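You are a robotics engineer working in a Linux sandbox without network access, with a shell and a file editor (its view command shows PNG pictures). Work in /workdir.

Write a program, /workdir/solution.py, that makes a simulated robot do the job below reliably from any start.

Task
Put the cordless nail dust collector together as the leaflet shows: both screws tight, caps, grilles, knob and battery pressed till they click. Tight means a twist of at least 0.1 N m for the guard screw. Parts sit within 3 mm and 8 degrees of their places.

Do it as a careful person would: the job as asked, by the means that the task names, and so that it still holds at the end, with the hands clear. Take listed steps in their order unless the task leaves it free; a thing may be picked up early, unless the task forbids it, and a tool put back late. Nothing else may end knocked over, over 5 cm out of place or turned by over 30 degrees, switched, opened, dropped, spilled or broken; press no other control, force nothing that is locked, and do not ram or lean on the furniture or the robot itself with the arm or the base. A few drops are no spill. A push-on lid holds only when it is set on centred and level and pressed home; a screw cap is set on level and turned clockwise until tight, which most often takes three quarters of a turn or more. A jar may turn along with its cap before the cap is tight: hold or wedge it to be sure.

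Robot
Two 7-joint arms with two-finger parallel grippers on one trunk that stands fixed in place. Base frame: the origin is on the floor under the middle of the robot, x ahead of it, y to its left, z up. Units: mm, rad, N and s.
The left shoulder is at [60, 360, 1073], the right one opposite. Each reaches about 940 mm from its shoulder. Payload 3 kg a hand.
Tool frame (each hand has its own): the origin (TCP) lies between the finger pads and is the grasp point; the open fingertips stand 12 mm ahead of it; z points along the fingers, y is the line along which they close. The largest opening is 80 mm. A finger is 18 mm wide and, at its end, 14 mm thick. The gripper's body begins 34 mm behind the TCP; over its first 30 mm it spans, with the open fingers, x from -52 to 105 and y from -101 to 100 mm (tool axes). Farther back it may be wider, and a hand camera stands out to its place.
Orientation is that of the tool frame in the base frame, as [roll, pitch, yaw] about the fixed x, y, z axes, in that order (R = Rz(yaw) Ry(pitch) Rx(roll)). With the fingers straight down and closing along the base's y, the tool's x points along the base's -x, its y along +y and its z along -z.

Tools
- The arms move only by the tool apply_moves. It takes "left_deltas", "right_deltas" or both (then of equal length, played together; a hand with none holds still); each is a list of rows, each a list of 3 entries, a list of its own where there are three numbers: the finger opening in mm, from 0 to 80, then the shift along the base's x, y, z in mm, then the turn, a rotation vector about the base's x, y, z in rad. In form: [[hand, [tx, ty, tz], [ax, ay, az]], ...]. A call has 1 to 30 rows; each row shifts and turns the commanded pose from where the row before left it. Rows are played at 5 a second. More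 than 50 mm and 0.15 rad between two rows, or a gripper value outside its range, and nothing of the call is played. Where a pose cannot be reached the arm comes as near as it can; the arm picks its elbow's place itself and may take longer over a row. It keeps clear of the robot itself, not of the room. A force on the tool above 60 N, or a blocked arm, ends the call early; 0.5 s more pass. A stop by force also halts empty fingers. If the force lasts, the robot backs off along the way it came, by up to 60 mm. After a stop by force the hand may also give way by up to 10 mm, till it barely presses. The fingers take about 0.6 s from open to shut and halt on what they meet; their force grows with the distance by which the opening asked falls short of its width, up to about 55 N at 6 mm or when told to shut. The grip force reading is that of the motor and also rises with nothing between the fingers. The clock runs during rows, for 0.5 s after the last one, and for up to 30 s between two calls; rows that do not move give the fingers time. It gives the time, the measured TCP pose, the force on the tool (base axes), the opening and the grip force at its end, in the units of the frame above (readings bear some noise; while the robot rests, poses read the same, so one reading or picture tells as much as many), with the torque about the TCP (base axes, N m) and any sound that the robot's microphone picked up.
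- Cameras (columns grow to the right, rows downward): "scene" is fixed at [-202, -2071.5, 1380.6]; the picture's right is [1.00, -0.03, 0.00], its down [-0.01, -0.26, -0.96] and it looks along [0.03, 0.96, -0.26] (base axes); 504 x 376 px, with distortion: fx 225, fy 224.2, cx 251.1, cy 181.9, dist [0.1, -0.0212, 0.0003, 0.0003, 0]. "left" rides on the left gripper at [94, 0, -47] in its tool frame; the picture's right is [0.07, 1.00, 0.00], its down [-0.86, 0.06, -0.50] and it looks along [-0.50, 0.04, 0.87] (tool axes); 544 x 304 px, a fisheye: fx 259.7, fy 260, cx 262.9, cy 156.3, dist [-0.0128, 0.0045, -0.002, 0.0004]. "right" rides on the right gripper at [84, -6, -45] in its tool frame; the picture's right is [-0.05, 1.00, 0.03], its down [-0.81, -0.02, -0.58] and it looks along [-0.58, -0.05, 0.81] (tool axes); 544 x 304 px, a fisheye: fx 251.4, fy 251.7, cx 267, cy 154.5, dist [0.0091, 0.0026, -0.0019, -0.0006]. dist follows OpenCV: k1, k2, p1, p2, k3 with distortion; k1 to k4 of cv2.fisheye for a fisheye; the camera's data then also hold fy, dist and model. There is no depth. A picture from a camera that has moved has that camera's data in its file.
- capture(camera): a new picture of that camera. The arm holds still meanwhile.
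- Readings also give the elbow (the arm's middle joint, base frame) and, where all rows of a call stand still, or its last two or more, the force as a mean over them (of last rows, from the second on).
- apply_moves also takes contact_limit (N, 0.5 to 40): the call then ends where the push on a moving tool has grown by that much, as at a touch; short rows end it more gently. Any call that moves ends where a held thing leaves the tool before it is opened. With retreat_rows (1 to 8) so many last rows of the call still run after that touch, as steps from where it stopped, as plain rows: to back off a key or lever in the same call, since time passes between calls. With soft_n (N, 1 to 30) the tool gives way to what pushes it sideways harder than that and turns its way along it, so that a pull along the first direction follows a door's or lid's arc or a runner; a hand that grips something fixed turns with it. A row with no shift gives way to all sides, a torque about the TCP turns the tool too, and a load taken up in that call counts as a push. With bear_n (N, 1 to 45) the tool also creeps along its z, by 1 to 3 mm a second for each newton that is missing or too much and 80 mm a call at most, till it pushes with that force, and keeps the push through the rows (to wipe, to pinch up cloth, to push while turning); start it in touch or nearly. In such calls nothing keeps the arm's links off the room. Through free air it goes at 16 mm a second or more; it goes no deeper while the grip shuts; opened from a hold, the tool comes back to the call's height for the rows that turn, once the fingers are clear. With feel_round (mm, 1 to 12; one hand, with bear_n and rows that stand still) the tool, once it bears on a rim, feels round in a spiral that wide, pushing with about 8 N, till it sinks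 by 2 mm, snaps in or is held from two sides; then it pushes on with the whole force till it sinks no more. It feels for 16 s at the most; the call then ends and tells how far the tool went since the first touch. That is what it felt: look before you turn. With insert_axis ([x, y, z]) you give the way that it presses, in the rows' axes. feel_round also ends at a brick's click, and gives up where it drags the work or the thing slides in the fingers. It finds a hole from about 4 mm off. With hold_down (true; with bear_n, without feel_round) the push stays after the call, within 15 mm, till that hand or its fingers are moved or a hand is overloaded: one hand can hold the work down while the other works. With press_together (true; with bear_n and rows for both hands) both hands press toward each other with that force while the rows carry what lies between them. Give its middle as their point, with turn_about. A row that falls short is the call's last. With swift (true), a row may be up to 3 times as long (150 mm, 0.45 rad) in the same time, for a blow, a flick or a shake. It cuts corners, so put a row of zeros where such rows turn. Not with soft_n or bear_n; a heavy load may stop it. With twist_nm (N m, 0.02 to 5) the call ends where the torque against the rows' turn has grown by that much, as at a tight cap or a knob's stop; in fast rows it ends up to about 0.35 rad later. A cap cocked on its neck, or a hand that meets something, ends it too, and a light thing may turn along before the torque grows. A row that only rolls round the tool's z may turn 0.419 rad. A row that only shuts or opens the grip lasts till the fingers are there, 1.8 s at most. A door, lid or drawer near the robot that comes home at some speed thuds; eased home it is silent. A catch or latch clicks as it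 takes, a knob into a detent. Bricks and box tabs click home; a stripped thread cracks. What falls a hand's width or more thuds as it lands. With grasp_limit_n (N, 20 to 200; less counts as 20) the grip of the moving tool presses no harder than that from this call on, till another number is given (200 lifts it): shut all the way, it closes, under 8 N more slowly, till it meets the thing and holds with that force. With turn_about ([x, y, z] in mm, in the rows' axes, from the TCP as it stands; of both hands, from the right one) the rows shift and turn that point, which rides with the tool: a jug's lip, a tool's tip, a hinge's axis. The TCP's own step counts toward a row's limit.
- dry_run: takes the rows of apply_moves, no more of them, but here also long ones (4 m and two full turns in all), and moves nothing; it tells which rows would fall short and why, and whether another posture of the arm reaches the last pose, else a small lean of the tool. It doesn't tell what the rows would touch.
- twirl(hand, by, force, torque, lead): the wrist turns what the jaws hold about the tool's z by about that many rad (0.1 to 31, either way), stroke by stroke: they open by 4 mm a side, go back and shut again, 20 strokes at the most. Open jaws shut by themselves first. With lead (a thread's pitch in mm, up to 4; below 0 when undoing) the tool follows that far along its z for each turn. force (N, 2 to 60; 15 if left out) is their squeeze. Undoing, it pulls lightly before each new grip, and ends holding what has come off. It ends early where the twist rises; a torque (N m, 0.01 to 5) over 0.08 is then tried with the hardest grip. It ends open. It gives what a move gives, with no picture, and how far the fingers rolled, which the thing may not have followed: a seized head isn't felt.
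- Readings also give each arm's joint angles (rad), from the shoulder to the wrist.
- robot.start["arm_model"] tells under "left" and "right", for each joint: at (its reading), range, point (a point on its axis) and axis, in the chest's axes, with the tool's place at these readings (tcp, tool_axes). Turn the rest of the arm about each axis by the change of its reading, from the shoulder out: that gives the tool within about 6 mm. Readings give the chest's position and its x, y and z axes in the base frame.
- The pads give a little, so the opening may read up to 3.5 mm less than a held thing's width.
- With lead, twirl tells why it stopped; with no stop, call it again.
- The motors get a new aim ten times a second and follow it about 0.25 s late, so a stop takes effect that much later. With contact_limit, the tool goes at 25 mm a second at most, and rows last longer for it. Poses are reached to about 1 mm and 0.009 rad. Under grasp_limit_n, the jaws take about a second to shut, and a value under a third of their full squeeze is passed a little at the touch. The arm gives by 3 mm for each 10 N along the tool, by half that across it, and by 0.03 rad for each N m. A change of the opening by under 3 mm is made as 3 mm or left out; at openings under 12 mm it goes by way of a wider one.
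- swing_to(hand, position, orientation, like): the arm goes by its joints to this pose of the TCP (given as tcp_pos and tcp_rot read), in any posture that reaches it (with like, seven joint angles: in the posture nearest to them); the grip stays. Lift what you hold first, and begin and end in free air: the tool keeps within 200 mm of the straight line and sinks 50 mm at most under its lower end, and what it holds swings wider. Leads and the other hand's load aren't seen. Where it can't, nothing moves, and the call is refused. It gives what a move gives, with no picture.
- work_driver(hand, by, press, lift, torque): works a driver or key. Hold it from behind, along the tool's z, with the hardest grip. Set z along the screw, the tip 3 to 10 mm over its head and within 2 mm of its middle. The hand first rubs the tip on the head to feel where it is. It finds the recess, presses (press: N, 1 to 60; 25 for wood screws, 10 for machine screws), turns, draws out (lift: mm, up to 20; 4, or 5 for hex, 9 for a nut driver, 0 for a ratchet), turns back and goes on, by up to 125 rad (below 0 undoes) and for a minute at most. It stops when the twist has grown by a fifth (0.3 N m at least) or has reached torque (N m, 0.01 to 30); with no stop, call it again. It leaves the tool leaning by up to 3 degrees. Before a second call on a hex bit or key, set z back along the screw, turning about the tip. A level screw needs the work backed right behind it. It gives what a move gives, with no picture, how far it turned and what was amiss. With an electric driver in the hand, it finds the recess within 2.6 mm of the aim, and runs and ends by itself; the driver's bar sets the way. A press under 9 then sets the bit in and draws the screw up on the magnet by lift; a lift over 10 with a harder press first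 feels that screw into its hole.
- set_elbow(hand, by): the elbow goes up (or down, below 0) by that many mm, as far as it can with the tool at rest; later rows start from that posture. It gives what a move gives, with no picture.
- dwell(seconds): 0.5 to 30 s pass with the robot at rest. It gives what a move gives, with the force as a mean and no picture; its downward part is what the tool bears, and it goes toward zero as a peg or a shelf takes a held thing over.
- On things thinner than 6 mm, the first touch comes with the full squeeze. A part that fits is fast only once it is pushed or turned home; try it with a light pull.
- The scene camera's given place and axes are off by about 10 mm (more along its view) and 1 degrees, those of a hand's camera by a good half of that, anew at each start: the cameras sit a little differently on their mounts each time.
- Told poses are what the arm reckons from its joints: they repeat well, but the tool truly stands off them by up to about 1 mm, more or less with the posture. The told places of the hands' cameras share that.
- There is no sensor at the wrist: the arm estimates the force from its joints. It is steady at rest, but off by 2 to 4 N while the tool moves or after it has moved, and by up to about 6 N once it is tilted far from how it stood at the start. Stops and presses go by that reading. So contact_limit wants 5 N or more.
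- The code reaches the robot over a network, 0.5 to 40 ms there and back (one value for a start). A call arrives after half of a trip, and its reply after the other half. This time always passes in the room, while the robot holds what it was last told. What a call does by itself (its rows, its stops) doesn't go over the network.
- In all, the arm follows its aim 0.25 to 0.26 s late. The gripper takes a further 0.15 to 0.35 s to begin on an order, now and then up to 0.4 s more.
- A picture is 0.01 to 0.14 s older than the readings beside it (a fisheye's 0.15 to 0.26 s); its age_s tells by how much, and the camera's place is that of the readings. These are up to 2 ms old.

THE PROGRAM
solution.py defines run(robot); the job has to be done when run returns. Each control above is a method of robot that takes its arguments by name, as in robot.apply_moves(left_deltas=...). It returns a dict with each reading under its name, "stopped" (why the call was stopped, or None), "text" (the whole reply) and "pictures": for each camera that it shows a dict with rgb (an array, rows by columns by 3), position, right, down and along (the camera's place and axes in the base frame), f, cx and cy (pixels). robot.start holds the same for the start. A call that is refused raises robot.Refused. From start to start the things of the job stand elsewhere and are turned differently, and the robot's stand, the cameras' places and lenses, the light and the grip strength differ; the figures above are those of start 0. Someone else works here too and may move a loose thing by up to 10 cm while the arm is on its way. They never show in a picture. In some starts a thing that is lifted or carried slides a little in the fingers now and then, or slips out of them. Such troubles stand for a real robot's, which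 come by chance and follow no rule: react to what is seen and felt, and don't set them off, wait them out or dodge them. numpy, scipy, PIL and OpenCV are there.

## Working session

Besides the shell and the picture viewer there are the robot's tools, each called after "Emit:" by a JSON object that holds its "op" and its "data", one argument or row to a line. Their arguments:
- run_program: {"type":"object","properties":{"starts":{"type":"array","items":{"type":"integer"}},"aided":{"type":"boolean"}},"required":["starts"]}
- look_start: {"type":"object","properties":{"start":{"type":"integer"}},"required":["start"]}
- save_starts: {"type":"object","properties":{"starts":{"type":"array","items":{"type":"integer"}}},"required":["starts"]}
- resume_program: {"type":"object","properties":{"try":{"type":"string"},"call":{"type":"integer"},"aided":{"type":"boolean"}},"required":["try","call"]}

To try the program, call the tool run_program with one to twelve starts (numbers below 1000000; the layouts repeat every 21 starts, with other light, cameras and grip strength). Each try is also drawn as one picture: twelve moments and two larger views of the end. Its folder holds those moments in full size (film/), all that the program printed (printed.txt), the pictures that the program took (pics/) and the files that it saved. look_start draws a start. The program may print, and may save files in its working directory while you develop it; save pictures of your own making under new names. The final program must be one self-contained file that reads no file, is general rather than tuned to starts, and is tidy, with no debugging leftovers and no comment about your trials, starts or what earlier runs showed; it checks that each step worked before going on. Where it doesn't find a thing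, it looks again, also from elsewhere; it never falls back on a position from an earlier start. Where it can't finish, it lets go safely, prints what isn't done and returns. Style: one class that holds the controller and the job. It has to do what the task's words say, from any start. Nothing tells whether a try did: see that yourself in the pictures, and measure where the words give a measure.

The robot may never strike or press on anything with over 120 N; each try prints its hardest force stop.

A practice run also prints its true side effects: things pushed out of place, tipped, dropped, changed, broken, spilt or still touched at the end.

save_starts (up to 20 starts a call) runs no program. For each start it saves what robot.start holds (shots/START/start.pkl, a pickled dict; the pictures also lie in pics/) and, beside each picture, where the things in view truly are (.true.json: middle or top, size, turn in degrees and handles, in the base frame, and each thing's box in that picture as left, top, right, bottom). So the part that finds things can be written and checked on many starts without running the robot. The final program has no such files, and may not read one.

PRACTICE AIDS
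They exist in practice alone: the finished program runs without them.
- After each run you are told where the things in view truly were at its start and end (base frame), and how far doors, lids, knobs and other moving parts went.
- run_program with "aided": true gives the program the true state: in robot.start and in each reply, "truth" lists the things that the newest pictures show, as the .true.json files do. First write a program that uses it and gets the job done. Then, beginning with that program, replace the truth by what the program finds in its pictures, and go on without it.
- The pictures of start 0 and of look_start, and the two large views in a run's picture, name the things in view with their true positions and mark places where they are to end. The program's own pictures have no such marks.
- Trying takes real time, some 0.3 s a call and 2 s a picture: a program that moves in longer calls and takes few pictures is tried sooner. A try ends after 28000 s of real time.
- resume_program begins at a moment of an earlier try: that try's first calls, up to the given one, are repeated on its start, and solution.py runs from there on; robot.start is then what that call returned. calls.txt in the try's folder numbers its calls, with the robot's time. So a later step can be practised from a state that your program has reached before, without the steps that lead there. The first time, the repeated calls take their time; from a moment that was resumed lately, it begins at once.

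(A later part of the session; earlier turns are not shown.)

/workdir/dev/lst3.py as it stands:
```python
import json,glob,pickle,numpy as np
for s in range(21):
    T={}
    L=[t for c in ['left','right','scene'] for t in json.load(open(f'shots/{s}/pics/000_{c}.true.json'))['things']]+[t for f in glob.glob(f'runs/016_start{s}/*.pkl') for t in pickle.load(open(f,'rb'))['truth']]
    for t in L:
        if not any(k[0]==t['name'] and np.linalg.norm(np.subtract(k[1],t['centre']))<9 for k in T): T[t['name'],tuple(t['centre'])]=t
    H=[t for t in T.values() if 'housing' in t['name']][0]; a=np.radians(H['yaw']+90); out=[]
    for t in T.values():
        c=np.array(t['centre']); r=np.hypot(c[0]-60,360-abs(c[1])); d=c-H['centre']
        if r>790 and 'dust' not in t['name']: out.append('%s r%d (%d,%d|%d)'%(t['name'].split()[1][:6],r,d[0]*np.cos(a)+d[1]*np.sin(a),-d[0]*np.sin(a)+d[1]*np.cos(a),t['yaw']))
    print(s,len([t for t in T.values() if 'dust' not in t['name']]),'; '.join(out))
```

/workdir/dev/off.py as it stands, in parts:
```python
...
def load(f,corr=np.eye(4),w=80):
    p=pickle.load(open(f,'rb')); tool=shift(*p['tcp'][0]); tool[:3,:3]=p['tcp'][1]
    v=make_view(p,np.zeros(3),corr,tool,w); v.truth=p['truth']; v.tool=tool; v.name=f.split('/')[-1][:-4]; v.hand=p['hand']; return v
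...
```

```bash
cd /workdir && cat src/d_planning.py
```

```text
# ---------------------------------------------------------------- where a hand can go

SIDE = {'left': 1, 'right': -1}
DOWN = turn(Y, 180)
FINGERTIP = 12.5
SPARE = 8
MAP_CORNER, MAP_SIZE = np.array([200, -900]), np.array([1100, 1700])


def sheet(x_from, x_to, half_y, z, step=10):
    return lattice(np.linspace(x_from, x_to, int((x_to - x_from) / step) + 2),
                   np.linspace(-half_y, half_y, int(2 * half_y / step) + 2), [z])


BODY = np.vstack([sheet(-19, 19, 104, -33.5), lattice((-30, 30), spread(100, 14), [-100]),
                  sheet(-52, -24, 17, -44), sheet(-53, -52, 17, -77), sheet(76, 103, 22, -42), sheet(110, 111, 22, -62),
                  lattice((-34, 34), (-88, -60, 60, 88), [-125]),
                  [turn(Z, a)[:3, 0] * 47 - Z * z for a in range(0, 360, 30) for z in (104, 135, 170, 220, 280)]])
FINGER = np.vstack([lattice(spread(9, 3), np.linspace(0, 14.5 + SPARE / 2, 7), [FINGERTIP])]
                   + [lattice(spread(9.5, 4.75), (0, back / 2, back), [z])
                      for z, back in ((5, 20), (-3, 22), (-12, 26), (-24, 30))])


def finger_points(widths):
    """Points of both fingers, over their way from a little open to shut on the widths."""
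    one = FINGER + np.multiply.outer(widths, Y / 2)[..., None, :]
    return np.concatenate([one, one * (1, -1, 1)], -2)


def carry_each(poses, points):
    return points @ poses[:, :3, :3].transpose(0, 2, 1) + poses[:, None, :3, 3]


def make_terrain(things, table):
    """The height of the things over each square mm of the table, as it is and widened by several margins."""
    heights = np.full(MAP_SIZE, table, np.float32)
    for form, pose in things:
        back = inverse(pose)
        rise = SLABS @ back[:3, 2] + 1e-9
        for solid in form.solids:
            cells = np.clip(carry(pose, solid.hull)[:, :2] - MAP_CORNER, 0, MAP_SIZE - 2).astype(int)
            window = tuple(slice(a, b + 2) for a, b in zip(cells.min(0), cells.max(0)))
            start = ((np.moveaxis(np.mgrid[window], 0, -1) + MAP_CORNER) @ back[:3, :2].T + back[:3, 3]) @ SLABS.T
            near, far = (solid.low - .5 - start) / rise, (solid.high + .5 - start) / rise
            bottom, top = np.minimum(near, far).max(-1), np.maximum(near, far).min(-1)
            heights[window] = np.maximum(heights[window], np.where(bottom < top, top, 0))
    return {margin: cv2.dilate(heights, disc(margin)) for margin in (0, 2, 4, 6, 9, 15)}


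def headroom(terrain, margin, points):
    """How far the points are above whatever stands within the margin of them."""
    cells = np.clip(points[..., :2] - MAP_CORNER + .5, 0, MAP_SIZE - 1).astype(int)
    return points[..., 2] - terrain[margin][cells[..., 0], cells[..., 1]]


def strain(terrain, shoulder, tools):
    """How awkward the arm's easiest posture is at each pose of the tool; infinite where it has none."""
    roll = np.arange(-195, 106, 7.5)
    sine, cosine = np.sin(np.radians(roll))[:, None], np.cos(np.radians(roll))[:, None]
    x, y, z, place = (tools[:, None, :3, column] for column in range(4))
    outward = -cosine * x - np.sign(shoulder[1]) * sine * y
    wrist = place - 207 * z - 88 * outward
    span, line = length(wrist - shoulder), unit(wrist - shoulder)
    crook = np.arccos(np.clip((392.8 ** 2 + span ** 2 - 326.6 ** 2) / (2 * 392.8 * span), -1, 1)) + .2116
    ahead, aside = dot(line, z), dot(line, outward)
    opening = np.cos(crook) / np.hypot(ahead, aside)
    room = headroom(terrain, 15, wrist[..., None, :] + lattice((-25, 25), (-25, 25), [0])).min(-1)
    costs = []
    for branch in BOTH:
        bend = np.arctan2(aside, ahead) + branch * np.arccos(np.minimum(opening, 1))
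        forearm = np.cos(bend)[..., None] * z + np.sin(bend)[..., None] * outward
        elbow = line * np.cos(crook)[..., None] - forearm
        swivel = angle_between(elbow, Z - line * line[..., 2:])
        winding = angle_between(np.cross(z, outward), np.cross(line, elbow))
        cost = ((swivel / 70) ** 2 + (winding / 150) ** 2 + ((roll + 45) / 170) ** 4
                + (np.maximum(span - 665, 0) / 28) ** 2 + 4 * np.maximum(.3 - bend, 0))
        possible = (opening < 1) & (span < 711) & (swivel < 75) & (winding < 145) & (bend > -.3) & (room > 65)
        costs.append(np.where(possible, cost, np.inf).min(1))
    return np.minimum(*costs)


def crowding(terrain, tools, widths):
    """How close the hand comes to things at each pose of the tool; infinite where it would touch."""
    body, tips = carry_each(tools, BODY), carry_each(tools, finger_points(widths))
    cost = np.zeros(len(tools))
    for penalty, beside_tips, beside_body, below_body in ((np.inf, 2, 6, 1.5), (2.5, 4, 9, 3.5), (.6, 6, 15, 10)):
        cost[headroom(terrain, beside_body, body).min(1) < below_body] += penalty
        cost[headroom(terrain, beside_tips, tips).min(1) < -3] += penalty
    return cost


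def appraise(terrain, shoulders, tools, widths, floors=0):
    """For each arm, the cost of each pose of the tool. The fingertips must stay above the floors."""
    costs = np.full((len(shoulders), len(tools)), np.inf)
    lowest = tools[:, 2, 3] - dot(np.abs(tools[:, 2, :3]), np.stack(np.broadcast_arrays(9, widths / 2 + 14, FINGERTIP), -1))
    candidates = np.flatnonzero((tools[:, 2, 2] < -.24) & (np.abs(tools[:, 2, 1]) < .5) & (lowest > floors - .4))
    for batch in np.array_split(candidates, len(candidates) // 1000 + 1):
        cost = crowding(terrain, tools[batch], widths[batch]) + 1.5 * (1 + tools[batch, 2, 2]) + 2 * np.abs(tools[batch, 2, 1])
        batch, cost = batch[np.isfinite(cost)], cost[np.isfinite(cost)]
        for arm, shoulder in enumerate(shoulders):
            costs[arm, batch] = cost + strain(terrain, shoulder, tools[batch])
    return costs


def lean_and_yaw(tool):
    """Splits the tool's turn into a lean from straight down and a yaw."""
    lean = unit(np.cross(-Z, tool[:3, 2])) * angle_between(-Z, tool[:3, 2])
    return lean, rotation_of(twist(np.r_[0, 0, 0, -lean]) @ tool @ DOWN)[2]


def route(shoulder, start, goal):
    """Poses from start to goal, along which the wrist turns the way that its range allows."""
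    ends = []
    for tool in (start, goal):
        lean, yaw = lean_and_yaw(tool)
        away = tool[:3, 3] - shoulder
        middle = np.degrees(np.arctan2(away[1], away[0])) - 45 * np.sign(shoulder[1])
        ends.append(np.r_[tool[:3, 3], lean, (yaw - middle + 180) % 360 - 180 + middle])
    count = int(max(length((ends[1] - ends[0])[:3]) / 42, length((ends[1] - ends[0])[3:]) / 7)) + 1
    return np.array([twist(values) @ turn(Z, values[6]) @ DOWN for values in np.linspace(*ends, 4 * count + 1)])


# ---------------------------------------------------------------- how to hold and move a part

def grip(tool, width, cost, seats=True):
    """A way to hold a part, with the camera on either side. seats: it is exact enough to seat the part."""
    return [Record(tool=tool @ DOWN @ turn(Z, a), width=width, cost=cost, seats=seats) for a in (0, 180)]


def leaning_grips(width, floor, leans, frame=np.eye(4), cost=0.):
    """Grips across the part's axis, leaning toward x, with the fingers' low corner at the floor."""
    corners = np.interp(leans, (0, 15, 30, 45, 70), (9, 7, 5, 4.5, -1))
    return [g for lean, corner in zip(leans, corners) for g in
            grip(frame @ shift(corner, 0, floor) @ turn(Y, lean) @ shift(-9, 0, FINGERTIP), width, cost + min(lean, 30) / 25)]


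def tumbling_grips(width, height, floor):
    leans = (0, 10, 20, 32, 44, 56, 68)
    return (leaning_grips(width, floor, leans) + leaning_grips(width, floor, leans, shift(0, 0, height) @ UPSIDE_DOWN)
            + grip(shift(FINGERTIP - 6, 0, height / 2) @ ON_SIDE, width, 1.5))


GRIPS = {
    'fan': leaning_grips(18, 9, (0, 10, 20, 32)),
    'cap': tumbling_grips(17, 10, 1.3),
    'guard': leaning_grips(8, 11, (0, 10, 20, 32, 42)),
    'screw': leaning_grips(11, 11.2, [0]) + grip(shift(-4.6, 0, 8.8) @ turn(Y, 74) @ shift(-9, 0, FINGERTIP), 11, 1) + [
        g for yaw in range(0, 360, 30) for lean in (0, 15, 30) for g in
        grip(turn(Y, -74) @ shift(10, 0, -2) @ turn(Z, yaw) @ shift(9 - lean / 6, 0, 0) @ turn(Y, lean)
             @ shift(-9, 0, FINGERTIP), 11 + 5 * abs(np.sin(np.radians(yaw))),
             2 + lean / 15 + 3 * abs(np.sin(np.radians(yaw))), False)],
    'filter': leaning_grips(70, 9.5, (0, 10, 20, 32, 42), turn(Z, 90)) + leaning_grips(50, 6, (0, 10, 20, 32, 42)),
    'grille': leaning_grips(56, 4.5, (0, 10, 20, 32, 42)) + leaning_grips(76, 3, (0, 10, 20, 32, 42), turn(Z, 90), 4),
    'battery': leaning_grips(60, 30, (0, 10, 20, 32, 45, 58, 70, 76)) + grip(shift(7, 0, 23) @ ON_SIDE, 60, 0, False)
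    + grip(shift(7, 0, 23) @ ON_SIDE @ turn(Z, 90), 46, 0, False) + leaning_grips(20, 30, (0, 15, 30), turn(Z, 90)),
    'knob': tumbling_grips(26, 16, 4),
    'rest': [g for roll in (0, 12, 24, 36, 90) for y in (0, 20, -20) for lean in (0, 15, -15) for g in
             grip(shift(0, y, 22) @ turn(Y, roll) @ turn(X, lean) @ shift(0, 0, 5) @ turn(Z, 90),
                  22 * np.cos(np.radians(roll)) + 10 * np.sin(np.radians(roll)) + 12,
                  (abs(y) + abs(lean)) / 15, roll < 15)],
    'driver': [g for lean in (50, 56, 62) for z in (166, 172) for g in
               grip(shift(0, 0, z) @ turn(Y, -lean) @ shift(0, 0, 3), 33, (lean - 50) / 8)[:1]],
}
TOPPLING = {'cap': (0, 10, -10, 20, -20), 'knob': (0, 10, -10, 20, -20), 'battery': (0, 7, -7), 'rest': (0, 20, -20)}
RELAY_COST = 4


def free_spots(terrain, board, count=12):
    """The middles of the widest bare patches of the board."""
    points = carry(board, lattice(np.arange(-174, 166, 2), spread(444, 2), [BOARD])).reshape(170, -1, 3)
    room = cv2.distanceTransform((np.abs(headroom(terrain, 0, points)) < 2.5).astype(np.uint8), cv2.DIST_L2, 5) * 2
    spots = []
    while len(spots) < count and room.max() > 24:
        spots.append(points[np.unravel_index(room.argmax(), room.shape)])
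        room[length(points - spots[-1]) < 85] = 0
    return spots


def stop(pose, landings=None, cost=0., seat=False):
    """A pose that a part can rest in, and the poses from which it settles there when let go."""
    return Record(pose=pose, landings=landings or [pose], cost=cost, seat=seat)


def relays(kind, terrain, board):
    """The stops on the bare board where the part can be set down and taken anew."""
    stops, level = [], board[2, 3] + BOARD
    rim_points = kind.form.hull[::len(kind.form.hull) // 150 + 1]
    for spot, attitude in itertools.product(free_spots(terrain, board, 18), kind.attitudes[:1 if kind is SCREW else 3]):
        for yaw in range(0, 360 if kind.turned or attitude is ON_SIDE else 180, 30 if kind.form.radius < 60 else 15):
            pose = resting(kind.form, board @ turn(Z, yaw) @ attitude, spot, level)
            footprint = carry(pose, rim_points) * (1, 1, 0) + level * Z
            if headroom(terrain, 9, footprint).min() > -2.5 and headroom(terrain, 0, footprint).max() < 2.5:
                tilts = TOPPLING.get(kind.name, [0])[:1 if kind is REST and attitude[2, 2] > .99 else None]
                stops.append(stop(pose, [resting(kind.form, pose @ turn(Y, a), spot, level) for a in tilts],
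                                  RELAY_COST + (headroom(terrain, 15, footprint).min() < -2.5)))
    return stops


def holds(kind, terrain, shoulders, groups, spins):
    """For each group of a part's poses, each arm and each grip: the least cost, and the pose that has it."""
    grips = GRIPS[kind.name]
    poses = np.array([pose @ spin for group in groups for pose in group for spin in spins])
    floors = np.repeat([carry(pose, kind.form.hull)[:, 2].min() for group in groups for pose in group], len(spins) * len(grips))
    tilts = np.repeat([angle_between(pose[:3, 2], group[0][:3, 2]) for group in groups for pose in group], len(spins))
    tools = (poses[:, None] @ np.array([g.tool for g in grips])).reshape(-1, 4, 4)
    costs = appraise(terrain, shoulders, tools, np.tile([g.width for g in grips], len(poses)), floors)
    costs = costs.reshape(len(shoulders), len(poses), -1) + tilts[:, None] / 12
    ends = np.cumsum([0] + [len(group) * len(spins) for group in groups])
    return (np.array([costs[:, a:b].min(1) for a, b in zip(ends, ends[1:])]),
            np.array([poses[a + costs[:, a:b].argmin(1)] for a, b in zip(ends, ends[1:])]))


def next_hop(kind, terrain, shoulders, start, goal, stops, doubts, aside=False):
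    """The first pick and place on the cheapest way from start to goal, by way of any of the stops.

    doubts adds a cost for each arm and grip at the start. With aside, the hop must end on a stop.
    """
    grips, places = GRIPS[kind.name], [goal] + sorted(stops, key=lambda s: not s.seat)
    costs, poses = {}, {}
    for action, groups in (('take', [[s.pose] for s in places]), ('put', [s.landings for s in places])):
        seats = sum(s.seat for s in places)
        found = [holds(kind, terrain, shoulders, some, spins) for some, spins in
                 ((groups[:seats], kind.spins), (groups[seats:], kind.spins[::len(kind.spins) // 2])) if some]
        costs[action], poses[action] = (np.concatenate(column) for column in zip(*found))
    costs['put'] += [[[s.cost + (g.cost if g.seats or not s.seat else np.inf) for g in grips]] for s in places]
    remaining = np.r_[0, np.full(len(stops), 50. if aside else np.inf)]
    for _ in range(3):
        onward = (costs['put'] + remaining[:, None, None]).min(0)
        remaining = np.minimum(remaining, (costs['take'] + onward).min((1, 2)))
    remaining[0] = np.inf if aside else 0
    first, spun = holds(kind, terrain, shoulders, [[start]], kind.spins)
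    total = first + doubts + costs['put'] + remaining[:, None, None]
    place, arm, way = np.unravel_index(total.argmin(), total.shape)
    return Record(cost=total.min(), arm=arm, way=way, grip=grips[way], start=spun[0, arm, way],
                  end=poses['put'][place, arm, way], stop=places[place])
```

```bash
cd /workdir && cat dev/base.py && cat dev/off.py && cat dev/t4.py dev/t9.py dev/t16.py dev/par.sh dev/lg.sh
```

```text
import numpy as np, cv2, time, pickle
from scipy.spatial.transform import Rotation as Rot
DOWN=np.diag([-1.,1.,-1.])
def rz(a): return Rot.from_rotvec([0,0,a]).as_matrix()
def ry(a): return Rot.from_rotvec([0,a,0]).as_matrix()
def rx(a): return Rot.from_rotvec([a,0,0]).as_matrix()
D=np.radians
class B:
    def __init__(s,robot):
        s.r=robot; s.last=robot.start; s.cmd={}; s.w={}
        for h in('left','right'):
            s.sync(h); s.w[h]=80.
        s.n=0
    def pose(s,h):
        return np.array(s.last[h+'_tcp_pos'],float),Rot.from_euler('xyz',s.last[h+'_tcp_rot']).as_matrix()
    def sync(s,h): s.cmd[h]=s.pose(h)
    def rows(s,h,p,R=None,w=None,step=45,astep=.14):
        p0,R0=s.cmd[h]
        p=p0 if p is None else np.array(p,float); R=R0 if R is None else R
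        rv=Rot.from_matrix(R@R0.T).as_rotvec()
        n=int(max(1,np.ceil(np.linalg.norm(p-p0)/step),np.ceil(np.linalg.norm(rv)/astep)))
        if w is not None: s.w[h]=w
        s.cmd[h]=(p,R)
        return [[float(s.w[h]),((p-p0)/n).tolist(),(rv/n).tolist()] for _ in range(n)]
    def go(s,h,p,R=None,w=None,step=45,astep=.14,still=0,**kw):
        rows=s.rows(h,p,R,w,step,astep)+[[float(s.w[h]),[0,0,0],[0,0,0]]]*still
        for i in range(0,len(rows),30):
            s.last=s.r.apply_moves(**{h+'_deltas':rows[i:i+30]},**kw)
            if s.last['stopped']:
                print('STOP',s.last['stopped']); s.sync(h); break
        return s.last
    def pic(s,h,name=None):
        o=s.r.capture(camera=h)
        p=o['pictures'][h]
        p=dict(p); p['tcp']=s.pose(h); p['truth']=o.get('truth'); p['hand']=h
        pickle.dump(p,open((name or 'p%02d'%s.n)+'.pkl','wb')); s.n+=1
        return o
STD=('time_s','left_tcp','right_tcp','left_ft','right_ft','left_mom','right_mom','left_wid','right_wid','left_grip','right_grip','left_joint','right_joint','left_elbow','right_elbow','chest','left joints allow','right joints allow')
class X(B):
    def __init__(s,robot):
        B.__init__(s,robot); s.f=open('log.txt','w'); s.T=list(robot.start.get('truth') or [])
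    def log(s,*a): print(*a,file=s.f,flush=True)
    def rep(s,h,tag):
        o=s.last
        s.log(tag,'t',o['time_s'],o[h+'_tcp_pos'],'F',o[h+'_ft_force'],'M',o[h+'_moment'][2],'w',o[h+'_width'],o[h+'_grip_force'],'|'.join(l for l in o['text'].split('\n') if not l.startswith(STD)))
    def go(s,h,p,R=None,w=None,step=45,astep=.14,still=0,tag=None,**kw):
        rows=s.rows(h,p,R,w,step,astep)+[[float(s.w[h]),[0,0,0],[0,0,0]]]*still
        for i in range(0,len(rows),30):
            s.last=s.r.apply_moves(**{h+'_deltas':rows[i:i+30]},**kw)
            if 'heard' in s.last['text']: tag=tag or 'SOUND'
            if s.last['stopped'] or 'out of reach' in s.last['text'] or 'bear_n' in kw:
                s.sync(h); tag=tag or 'STOP'; break
        if tag: s.rep(h,tag)
        return s.last
    def truth(s,n,near=None):
        L=[t for t in s.T if n in t['name']]
        return min(L,key=lambda t:np.linalg.norm(np.array(t['centre'][:2])-near[:2])) if near is not None else L[0]
    def snap(s,h,name,n=None):
        o=s.pic(h,name)
        if n: s.log('  truth',[(t['centre'],t['yaw'],t['tilt'],t['foot_top_z']) for t in o['truth'] if n in t['name']])
        return o['truth']
    def over(s,h,p,R,z=860,w=None):
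        q=s.cmd[h][0]
        if q[2]<z-1: s.go(h,[q[0],q[1],z])
        s.go(h,[p[0],p[1],z],R,w=w)
    def pick(s,h,p,R,w,lim=200):
        p=np.array(p,float); s.over(h,p,R,w=w); s.go(h,p+[0,0,25]); s.go(h,p,contact_limit=8,tag='down')
        s.go(h,None,w=0,still=3,tag='grip',grasp_limit_n=lim); s.go(h,p+[0,0,40],step=15,tag='lift')
    def H(s):
        t=s.truth('housing'); c=np.array(t['centre']); c[2]=t['foot_top_z'][0]+42; R=rz(D(t['yaw']+90))
        return (lambda *p:c+R@np.array(p,float)),R
    def fine(s,h,p,R=None,tag=None):
        p=np.array(p,float); R=s.cmd[h][1] if R is None else R; e=[]
        s.go(h,p,R,still=1)
        for i in range(4):
            s.sync(h); e.append(np.round(s.cmd[h][0]-p,1).tolist()+[round(float(np.degrees(Rot.from_matrix(R@s.cmd[h][1].T).magnitude())),2)])
            if np.linalg.norm(s.cmd[h][0]-p)<.3 or i==3: break
            s.go(h,p,R)
        s.cmd[h]=(p,R)
        s.log(' fine',e)
        if tag: s.rep(h,tag)
"""offline helpers"""
import glob,pickle,time,sys
exec(''.join(open(f).read() for f in sorted(glob.glob('/workdir/src/*.py'))))
np.set_printoptions(precision=2,suppress=True,linewidth=170)
def fingers_(w): return shape(*[box(0,s*(w/2+7),11,9,-12,14.5) for s in BOTH],*[box(0,s*(w/2+14),14,17,-60,-8) for s in BOTH])
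def load(f,corr=np.eye(4),w=80):
    p=pickle.load(open(f,'rb')); tool=shift(*p['tcp'][0]); tool[:3,:3]=p['tcp'][1]
    v=make_view(p,np.zeros(3),corr,tool,w); v.truth=p['truth']; v.tool=tool; v.name=f.split('/')[-1][:-4]; v.hand=p['hand']; return v
import os
def show(im,f=os.environ.get('OUT','/workdir/v/a.png')): cv2.imwrite(f,np.clip(im,0,255).astype(np.uint8)[:,:,::-1])
def tile(ims,cols):
    ims=ims or [np.zeros((1,170,3),np.uint8)]
    h=max(i.shape[0] for i in ims); w=max(i.shape[1] for i in ims); M=np.zeros((h*((len(ims)+cols-1)//cols),w*cols,3),np.uint8)
    for k,i in enumerate(ims): M[k//cols*h:k//cols*h+i.shape[0],k%cols*w:k%cols*w+i.shape[1]]=i
    return M
def overlay(v,form,pose,size=260,half=None,text='',screens=(),dots=True):
    u=project(v,carry(pose,form.hull)); c=(u.min(0)+u.max(0))/2; half=half or min(272,(u.max(0)-u.min(0)).max()/2*1.25+4); k=size/2/half
    A=np.array([[-k,0,size/2+k*c[0]],[0,-k,size/2+k*c[1]]]); im=cv2.warpAffine((255*(v.image/255)**.75).astype(np.uint8),A,(size,size),flags=cv2.INTER_CUBIC)
    if dots:
      for m in match_edges([v],form,pose,2,screens):
        for a,o,w in zip(project(v,carry(pose,m.place)),m.offset,m.weight): cv2.circle(im,tuple(np.round((A@np.r_[a,1])*8).astype(int).tolist()),8,(0,255,0) if abs(o)<.8 and w>.1 else (255,0,0),-1,cv2.LINE_AA,3)
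    cv2.putText(im,text,(2,12),0,.42,(255,255,0),1); return im
NAMES={'fan':'fan wheel','cap':'hub cap','guard':'fan guard','screw':'guard screw','filter':'filter cartridge','grille':'filter grille','battery':'battery pack','knob':'speed knob','rest':'wrist rest','driver':'cross screwdriver','housing':'dust collector housing','board':'dust collector board','leaflet':'dust collector leaflet'}
def truths(views):
    T={}
    for v in views:
        for t in v.truth: T[t['name'],tuple(np.round(np.array(t['centre'])/4))]=t
    return list(T.values())
def scene(n):
    d='/workdir/runs/016_start%d'%n; cal=pickle.load(open(d+'/cal.pk','rb'))
    V={f.split('/')[-1][:-4]:load(f,cal[f[-5]][1]) for f in sorted(glob.glob(d+'/*.pkl'))}
    return V,cal['r'][0],truths(V.values())
STARTS=[0,1,2,3,4,5,6,7,8,9,10,18]
exec(open('/workdir/dev/off.py').read())
for d in ['runs/016_start'+a for a in sys.argv[1:]]:
    t0=time.time(); V={f.split('/')[-1][:-4]:load(f) for f in glob.glob(d+'/*.pkl')}; form=SHAPES['housing']
    T=[t for t in truths(V.values()) if 'housing' in t['name']][0]
    poses=[shift(x,y,773)@turn(Z,a) for x in (690,770) for y in (-260,-180,-100,-20,60) for a in spread(14,2)]
    g=sweep([V['o_r']],form,poses,lattice(spread(40,3),spread(40,3),[0]),3)
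    r=max([refine([V['o_r']],form,p,(20,20,20,.5,.5,5),(6,4,2.5,1.5)) for p in g],key=lambda r:r.evidence); t1=time.time()
    out={}; pose=r.pose
    for h in 'rl':
        vs=[V[k+'_'+h] for k in ('o','c0','c1','c2','c3')+(('s0','s1') if h=='r' else ('s2','s3'))]
        pose,corr=calibrate(vs,pose); out[h]=(pose,corr)
        print(d[14:],h,(pose[:3,3]-[*T['centre'][:2],T['foot_top_z'][0]+42]).round(1),'%.2f'%refine(vs,form,pose,[1e-3]*6,()).share,end=' | ' if h=='r' else '\n')
    pickle.dump(out,open(d+'/cal.pk','wb'))
exec(open('/workdir/dev/off.py').read())
def fixtures(V,H):
    vs=[V[k] for k in ('o_r','o_l','s1_r','s2_l','c3_r','c0_r')]; scr=[(SHAPES['housing'],H)]; form=SHAPES['leaflet']
    poses=[H@shift(200,y,-50)@turn(Z,a)@turn(Y,-55) for y in spread(140,70) for a in spread(16,2)]
    g=sweep(vs[:4],form,poses,lattice(spread(36,2),spread(36,3),[0]),6,scr)
    r=max([refine(vs,form,p,(10,10,1,.1,1,3),screens=scr) for p in g],key=lambda r:r.evidence)
    return scr+[(form,r.pose)]
ims=[]
for n in map(int,sys.argv[1:]):
    V,H,T=scene(n); things=fixtures(V,H); views=list(V.values()); out=[]; found=[]
    form=SHAPES['driver']; vs=best_views(views,carry(H,(-120,-290,-27)),4); t0=time.time()
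    g=sweep(vs[:3],form,[H@shift(-120,-290,-28)@turn(Z,a)@turn(Y,88)@shift(0,0,-102) for a in spread(10,2)+90],lattice(spread(20,2),spread(20,2),[0]),3)
    f=max([refine(vs,form,p,(4,4,3,3,3,3)) for p in g],key=lambda f:f.evidence); t=[t for t in T if 'driver' in t['name']][0]
    things.append((form,f.pose)); found.append(('driver',f.pose))
    for kind in ATTITUDES:
        if kind=='cap': things.append((shape(*SHAPES['board'].solids[1:]),H))
        for k in range(1+(kind in PAIRS)):
            t0=time.time(); spots=likely_spots(kind,views,H,things,2 if SHAPES[kind].radius>20 else 5); t1=time.time()
            if kind=='screw':
                break
            fits=[examine(kind,views,H,things,s) for s in spots]
            if not fits: print(n,kind,'none'); continue
            i=int(np.argmax([f.merit for f in fits])); f=fits[i]; c=carry(f.pose,SHAPES[kind].middle)
            t=min([t for t in T if t['name']==NAMES[kind]],key=lambda t:length(c-t['centre']))
            bad=length((c-t['centre'])*[1,1,.6])>4 or abs(angle_between(f.pose[:3,2],Z)-t['tilt'])>6 or f.share<.4
            if bad: print(n,kind,i,np.array([g.merit for g in fits]).round(),np.array([g.share for g in fits]),'%.2f'%f.purity,(c-t['centre']).round(1),'tilt %.0f/%d'%(angle_between(f.pose[:3,2],Z),t['tilt']),'%.1f %.1f'%(t1-t0,time.time()-t1))
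            if bad: ims.append(overlay(best_views(views,c,1,things[:1])[0],SHAPES[kind],f.pose,170,text='%d %s'%(n,kind)))
            things.append((SHAPES[kind],f.pose)); found.append((kind,f.pose))
    pickle.dump((found,things[1][1]),open('runs/016_start%d/found.pk'%n,'wb'))
show(tile(ims,7))
exec(open('/workdir/dev/off.py').read())
K={k.name:k for k in (FAN,CAP,GUARD,SCREW,FILTER,GRILLE,BATTERY,KNOB,REST,DRIVER)}; SH=np.array([[60,360,1073.],[60,-360,1073]])
for n in map(int,sys.argv[1:]):
    V,H,T=scene(n); found,leaf=pickle.load(open('runs/016_start%d/found.pk'%n,'rb')); out=[]
    sl=np.clip(max(length((carry(p,SHAPES[k].middle)-SH)[:,:2]).min() for k,p in found)-795,0,90); S=shift(-sl,0,0); H=S@H
    found=[[k,S@p] for k,p in found]+[['screw',resting(SCREW.form,turn(Z,t['yaw'])@turn(Y,74),carry(S,t['centre']),H[2,3]+(BOARD if t['centre'][2]>H[2,3]-43 else TABLE))] for t in {t['yaw']//20:t for t in T if t['name']==NAMES['screw']}.values()][:2]
    for kind in list(K.values())[:-1]:
        for f,seat in zip([f for f in found if f[0]==kind.name],kind.seats):
            if abs(f[1][2,2])>.99: f[1]=resting(kind.form,turn(Z,rotation_of(f[1])[2]),carry(f[1],kind.form.middle),H[2,3]+BOARD)
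            t0=time.time(); ter=make_terrain([(SHAPES['housing'],H),(SHAPES['board'],H),(SHAPES['leaflet'],leaf)]+[(SHAPES[g[0]],g[1]) for g in found if g is not f],H[2,3]+TABLE)
            goal=stop(H@seat@shift(0,0,3*(kind is GRILLE)),seat=True); h=next_hop(kind,ter,SH,f[1],goal,[],0); c=h.cost
            if c>RELAY_COST+2: h=next_hop(kind,ter,SH,f[1],goal,relays(kind,ter,H)+([stop(H@shift(-66,55*s,-11),cost=3,seat=True) for s in BOTH] if kind is SCREW else []),0)
            out.append('%s%s%.0f%s'%(kind.name[:3],'LR'[h.arm],h.cost,'' if h.stop is goal else '%s(%.0fs)'%('h' if h.stop.seat else 'r',time.time()-t0))); f[1]=H@seat@shift(0,0,-7*(kind is SCREW))
    print(n,int(sl),*out)
show(tile([],1))
export OMP_NUM_THREADS=1 OPENBLAS_NUM_THREADS=1
OUT=/workdir/v/p1.png python $1 0 1 2 3 4 5 > /tmp/p1.txt 2>&1 &
OUT=/workdir/v/p2.png python $1 6 7 8 9 10 18 > /tmp/p2.txt 2>&1; wait; cat /tmp/p1.txt /tmp/p2.txt
python -c "
import cv2,numpy as np
a=[cv2.imread('/workdir/v/p%d.png'%i) for i in (1,2)]; cv2.imwrite('/workdir/v/a.png',np.vstack(a))"
sed 's/left_mean force[^|]*|right_mean force[^|]*//; s/stopped in row .* hand): the force on the tool changed.*/STOPF/; s/stopped in row \(.\) (right hand): the torque.*/STOPT\1/; s/; the commanded pose.*//; s/\.0\b//g; s/stops so far[^|]*//' $1
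```

```bash
cd /workdir && cat dev/collect1.py | sed -n 82,115p; cat dev/t15.py; cat dev/t13.py dev/t14.py; ls runs; ls shots | tr '\n' ' '; python3 dev/lst3.py; cat dev/lst2.py
```

```text
    b=X(robot); H,RH=b.H(); Z=np.array([0,0,1.]); O=[0,0,0]; t0=time.time()
    S={'left':np.array([60,360,1073.]),'right':np.array([60,-360,1073.])}
    def clip(h,p,R):
        p=np.array(p,float)
        for i in range(100):
            d=p-207*R[:,2]-S[h]; a=d@R[:,2]
            if np.hypot(a,np.sqrt(d@d-a*a)-88)<700: break
            p[:2]-=3*d[:2]/np.linalg.norm(d[:2])
        return p
    def both(pl,Rl,pr,Rr):
        a=b.rows('left',clip('left',pl,Rl),Rl); c=b.rows('right',clip('right',pr,Rr),Rr); n=max(len(a),len(c))+1
        pad=lambda r:r+[[80,O,O]]*(n-len(r))
        b.last=robot.apply_moves(left_deltas=pad(a),right_deltas=pad(c))
        if b.last['stopped'] or 'reach' in b.last['text']: b.rep('left','both'); b.sync('left'); b.sync('right')
    def look(tgt,yaw,pitch,dist,roll=0):
        R=RH@rz(D(yaw))@rx(D(roll))@ry(D(pitch))@DOWN
        return H(*tgt)-R@(np.array([88,0,-44])+dist*np.array([-.56,0,.83])),R
    both([560,190,1060],DOWN,[560,-190,1060],DOWN); b.pic('left','o_l'); b.pic('right','o_r')
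    for k,(x,y,pit) in enumerate(((-110,-150,12),(25,-150,5),(25,-380,5),(-110,-380,12))):
        R=RH@ry(D(pit))@DOWN
        both(H(x,y+530,180),R,H(x,y,180),R); b.pic('left','s%d_l'%k); b.pic('right','s%d_r'%k)
    for k,a in enumerate(((25,-5,230,0),(-20,-25,210,0),(-95,-5,230,0),(-45,10,230,-15))):
        both(*look((-20,30,0),*a),[480,-450,1000],DOWN); b.pic('left','c%d_l'%k)
    both([480,400,1000],DOWN,[480,-450,1000],DOWN)
    for k,a in enumerate(((-60,0,220,0),(10,-25,200,0),(15,15,200,0),(100,0,220,0))):
        both([480,400,1000],DOWN,*look((0,0,0),*a)); b.pic('right','c%d_r'%k)
    b.log('real',time.time()-t0,'sim',b.last['time_s'])
    h='right'; p=H(-45,-205,-42+12.7+9); b.over(h,p,RH@rz(D(90))@DOWN,z=H(0,0,60)[2],w=32); b.go(h,p,contact_limit=6,tag='down')
    if not b.last['stopped']:
        b.go(h,None,w=0,still=2,tag='grip')
        for i in range(14):
            b.last=o=robot.apply_moves(right_deltas=[[0,[0,0,-2.],O]]); b.log(o['right_tcp_pos'][2],o['right_ft_force'][2])
            if o['right_tcp_pos'][2]<p[2]-3 or o['right_ft_force'][2]>48: break
    b.log('real',time.time()-t0,'sim',b.last['time_s'])
exec(open('/workdir/dev/off.py').read())
A=[]
for f in glob.glob('shots/*/start.pkl'):
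    s=pickle.load(open(f,'rb'))
    for h in('left','right'):
        tool=shift(*s[h+'_tcp_pos']); tool[:3,:3]=Rotation.from_euler('xyz',s[h+'_tcp_rot']).as_matrix(); v=make_view(s['pictures'][h],np.eye(4),[]); c=inverse(tool)@v.told
        A.append([*c[:3,3],np.degrees(np.arctan2(-c[0,2],c[2,2])),project(v,carry(tool,[[0,0,10]]))[0,1],v.focus[0]])
A=np.array(A); print(np.percentile(A,[0,10,50,90,100],axis=0))
def face(w,t,b,e,x): 
    E=[]
    for s in BOTH:
        for y in np.linspace(1.5,t-1,8): E+=[np.r_[x,s*(w/2+y),e,Y,X,X,0],np.r_[x,s*(w/2+y),b,Y,X,X,0],np.r_[-x,s*(w/2+y*.6),b,Y,X,X,0]]
        for z in np.linspace(b+1,e-1,10): E+=[np.r_[x,s*(w/2+t),z,Z,X,X,0]]
        for z in (b+1,b+2.5,b+4,e-1,e-2.5,e-4): E+=[np.r_[-x,s*w/2,z,Z,X,X,0]]
    return shape(piece(E))
VV=[]
for n in STARTS:
    V,H,T=scene(n)
    for h in 'lr':
        vs=[V[k+'_'+h] for k in('c2','c3','s1')]; VV.append(vs)
        for v in vs: v.screens=[]; v.camera=inverse(v.tool)@v.camera
for dims in ((10,-9,9,9),(9.5,-9,9,9),(10,-8.5,8.5,8.5),(9.5,-8.5,8.5,8.5),(9,-8.5,8.5,8.5)):
    f=face(80,*dims); R=[]
    for vs in VV:
        g=sweep(vs,f,[np.eye(4)],lattice(*[spread(5,.7)]*3),1)[0]; r=refine(vs,f,g,(9,9,9,.01,.01,.01)); R.append([*r.pose[:3,3],r.share])
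    R=np.array(R); print(dims,np.median(R,0),np.median(abs(R-np.median(R,0)),0)*1.48)
exec(open('/workdir/dev/off.py').read())
d=sorted(glob.glob('runs/*_start2/right0.pkl'))[-1][:-10]; cal=pickle.load(open('runs/016_start2/cal.pk','rb')); ims=[]
for oth,c in (('right','l'),('left','r')):
  for k in range(3):
    v=load(d+'%s%d.pkl'%(oth,k),cal[c][1]); p,R=pickle.load(open(d+'%s%d.pk'%(oth,k),'rb')); tool=shift(*p); tool[:3,:3]=R
    g=lattice(np.arange(-270,30,.75),np.arange(-150,150,.75),[0]).reshape(400,400,3); g=g[...,[2,1,0]] if k==1 else g[...,[1,2,0]]
    im=np.ascontiguousarray(np.clip(sample(v.image,project(v,carry(tool,g)),cv2.INTER_CUBIC),0,255).astype(np.uint8))
    for a in range(-250,1,50):
        for b in range(-100,101,50): cv2.drawMarker(im,(int((b+150)/.75),int((a+270)/.75)),(255,0,0),0,7)
    if 'HAND' in globals():
        for s in HAND.solids:
            q=s.hull; e=carry(inverse(tool),v.camera[:3,3]); j=0 if k==1 else 1; q=e+(q-e)*(e[j]/(e[j]-q[:,j]))[:,None]
            cv2.polylines(im,[cv2.convexHull(np.c_[(q[:,1-j]+150)/.75,(q[:,2]+270)/.75].astype(np.int32))],True,(0,255,0))
    ims.append(im)
show(tile(ims,3))
exec(open('/workdir/dev/off.py').read())
def pads(w,t=10,b=-8,e=12.7,x=9): return [shape(box(0,s*(w/2+t/2),x,t/2,b,e)) for s in BOTH]
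ims=[]
for n in (1,8):
    V,H,T=scene(n)
    for k in ('c3_r','c2_l'):
        for f in pads(80): ims.append(overlay(V[k] if V[k].screens.clear() is None else 0,f,V[k].tool,300))
show(tile(ims,4))
003_start2
004_start2
006_start3
007_start3
007_start9
008_start18
009_start18
010_start18
011_start18
012_start18
013_start18
014_start18
015_start18
016_start0
016_start1
016_start10
016_start18
016_start2
016_start3
016_start4
016_start5
016_start6
016_start7
016_start8
016_start9
017_start18
018_start18
019_start18
020_start18
021_start18
022_start18
023_start0
023_start9
024_start15
025_start2
026_start7
027_start1
0 1 10 1000 11 12 13 14 15 16 17 18 19 2 20 21 23 3 37 4 41 44 5 500002 6 7 8 9 999999 0 15 guard r829 (93,308|-101); grille r790 (91,-446|-99)
1 15 guard r804 (148,309|-123); cartri r795 (132,-290|-129); cap r834 (131,117|-95); pack r805 (121,-124|-99)
2 15 guard r861 (126,376|89); screw r812 (153,-282|-136); grille r802 (133,-428|40); cap r798 (62,362|-51)
3 15 guard r801 (98,279|89); grille r847 (157,-398|-93); screw r844 (133,43|31)
4 15 guard r816 (114,329|-69); grille r795 (119,-386|163); knob r882 (145,98|137)
5 15 guard r804 (142,328|-177); cartri r795 (88,-205|-143); cartri r824 (112,-307|-143); grille r852 (120,-421|89); screw r847 (123,-45|-2)
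6 15 cap r812 (115,30|-5); screw r868 (153,87|26)
7 15 screw r822 (126,-46|53)
8 15 cartri r850 (176,-283|8); grille r821 (136,-413|-146); knob r839 (115,5|-6)
9 15 cartri r805 (145,-297|149); grille r796 (108,-436|34)
10 15 guard r813 (131,318|-2); grille r820 (113,-398|105)
11 15 guard r874 (137,313|143); cap r805 (41,175|40)
12 15 guard r848 (153,332|104); cartri r825 (140,-299|-175); grille r793 (88,-430|120)
13 15 guard r803 (82,287|84); cartri r800 (133,-302|30); screw r830 (152,-404|41); pack r850 (130,27|101)
14 15 guard r807 (105,286|94); cartri r807 (77,-209|-179); cartri r841 (108,-306|-69); grille r827 (82,-399|-152)
15 13 cartri r855 (118,-306|177); grille r871 (122,-418|-60); cap r853 (122,141|-89)
16 14 guard r798 (101,306|97); cartri r798 (106,-179|-68); grille r831 (159,-410|150); grille r795 (122,-297|-160)
17 15 guard r815 (85,399|106); wheel r825 (64,205|-95)
18 15 screw r816 (175,-273|42)
19 14 guard r844 (138,369|-62); pack r800 (129,-106|78)
20 14 guard r791 (116,315|-95); cartri r809 (104,-196|-84); knob r850 (126,-74|-24)
import json,sys,pickle,numpy as np
from collections import defaultdict
R=defaultdict(list)
for s in range(21):
    T={}
    for c in ['left','right','scene']:
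        for t in json.load(open(f'shots/{s}/pics/000_{c}.true.json'))['things']:
            T[(t['name'],tuple(t['centre']))]=t
    H=[t for t in T.values() if 'housing' in t['name']][0]
    for k in sorted(T):
        t=T[k]
        c=t['centre']
        R[t['name']].append('%d:(%d,%d,%d|%d%s)'%(s,c[0],c[1],c[2]-(H['foot_top_z'][0] if t is not H else 0),t['yaw'],('t%d'%t['tilt'] if t['tilt'] else '')))
        R['size '+t['name']].append(str([int(x) for x in t['size']]))
for k,v in R.items():
    if 'board' in k: continue
    print(k,' '.join(v) if not k.startswith('size') else set(v))
```

View /workdir/start0/pics/000_right.png

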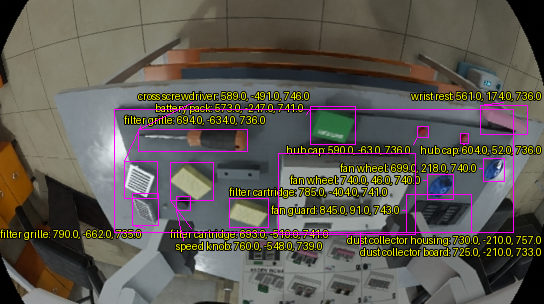

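```bash
cd /workdir && cat dev/lst3.py; python3 - <<'E'
import json,numpy as np,cv2
# plan drawings of all 21 layouts in housing frame
W=[]
for s in range(21):
    T={}
    for c in ['left','right','scene']:
        for t in json.load(open(f'shots/{s}/pics/000_{c}.true.json'))['things']: T[(t['name'],tuple(t['centre']))]=t
    H=[t for t in T.values() if 'housing' in t['name']][0]
    k=.36; im=np.full((190,470,3),255,np.uint8)
    P=lambda p:(int(235-(p[1]-H['centre'][1])*k),int(105-(p[0]-H['centre'][0])*k))
    for sy in (360,-360): cv2.circle(im,P((60,sy)),int(795*k),(200,200,200),1)
    for t in T.values():
        if 'leaflet' in t['name']: continue
        a=np.radians(t['yaw']); R=np.array([[np.cos(a),-np.sin(a)],[np.sin(a),np.cos(a)]]); sz=np.array(t['size'][:2])/2
        q=np.array([P(t['centre'][:2]+R@(sz*d)) for d in ((1,1),(1,-1),(-1,-1),(-1,1))])
        col={'wheel':(255,0,0),'cap':(0,0,255),'screw':(255,0,255),'rest':(150,100,255),'pack':(0,160,0),'cartridge':(0,200,200),'knob':(200,200,0),'screwdriver':(0,128,255)}.get(t['name'].split()[-1],(0,0,0))
        cv2.polylines(im,[q],True,col,2 if sz.max()<15 else 1)
    cv2.putText(im,'%d x%d y%d'%(s,*H['centre'][:2]),(2,12),0,.45,(0,0,0)); W.append(im)
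cv2.imwrite('v/a.png',np.vstack([np.hstack(W[i:i+3]) for i in range(0,21,3)]))
E
```

```text
import json,glob,pickle,numpy as np
for s in range(21):
    T={}
    L=[t for c in ['left','right','scene'] for t in json.load(open(f'shots/{s}/pics/000_{c}.true.json'))['things']]+[t for f in glob.glob(f'runs/016_start{s}/*.pkl') for t in pickle.load(open(f,'rb'))['truth']]
    for t in L:
        if not any(k[0]==t['name'] and np.linalg.norm(np.subtract(k[1],t['centre']))<9 for k in T): T[t['name'],tuple(t['centre'])]=t
    H=[t for t in T.values() if 'housing' in t['name']][0]; a=np.radians(H['yaw']+90); out=[]
    for t in T.values():
        c=np.array(t['centre']); r=np.hypot(c[0]-60,360-abs(c[1])); d=c-H['centre']
        if r>790 and 'dust' not in t['name']: out.append('%s r%d (%d,%d|%d)'%(t['name'].split()[1][:6],r,d[0]*np.cos(a)+d[1]*np.sin(a),-d[0]*np.sin(a)+d[1]*np.cos(a),t['yaw']))
    print(s,len([t for t in T.values() if 'dust' not in t['name']]),'; '.join(out))
```

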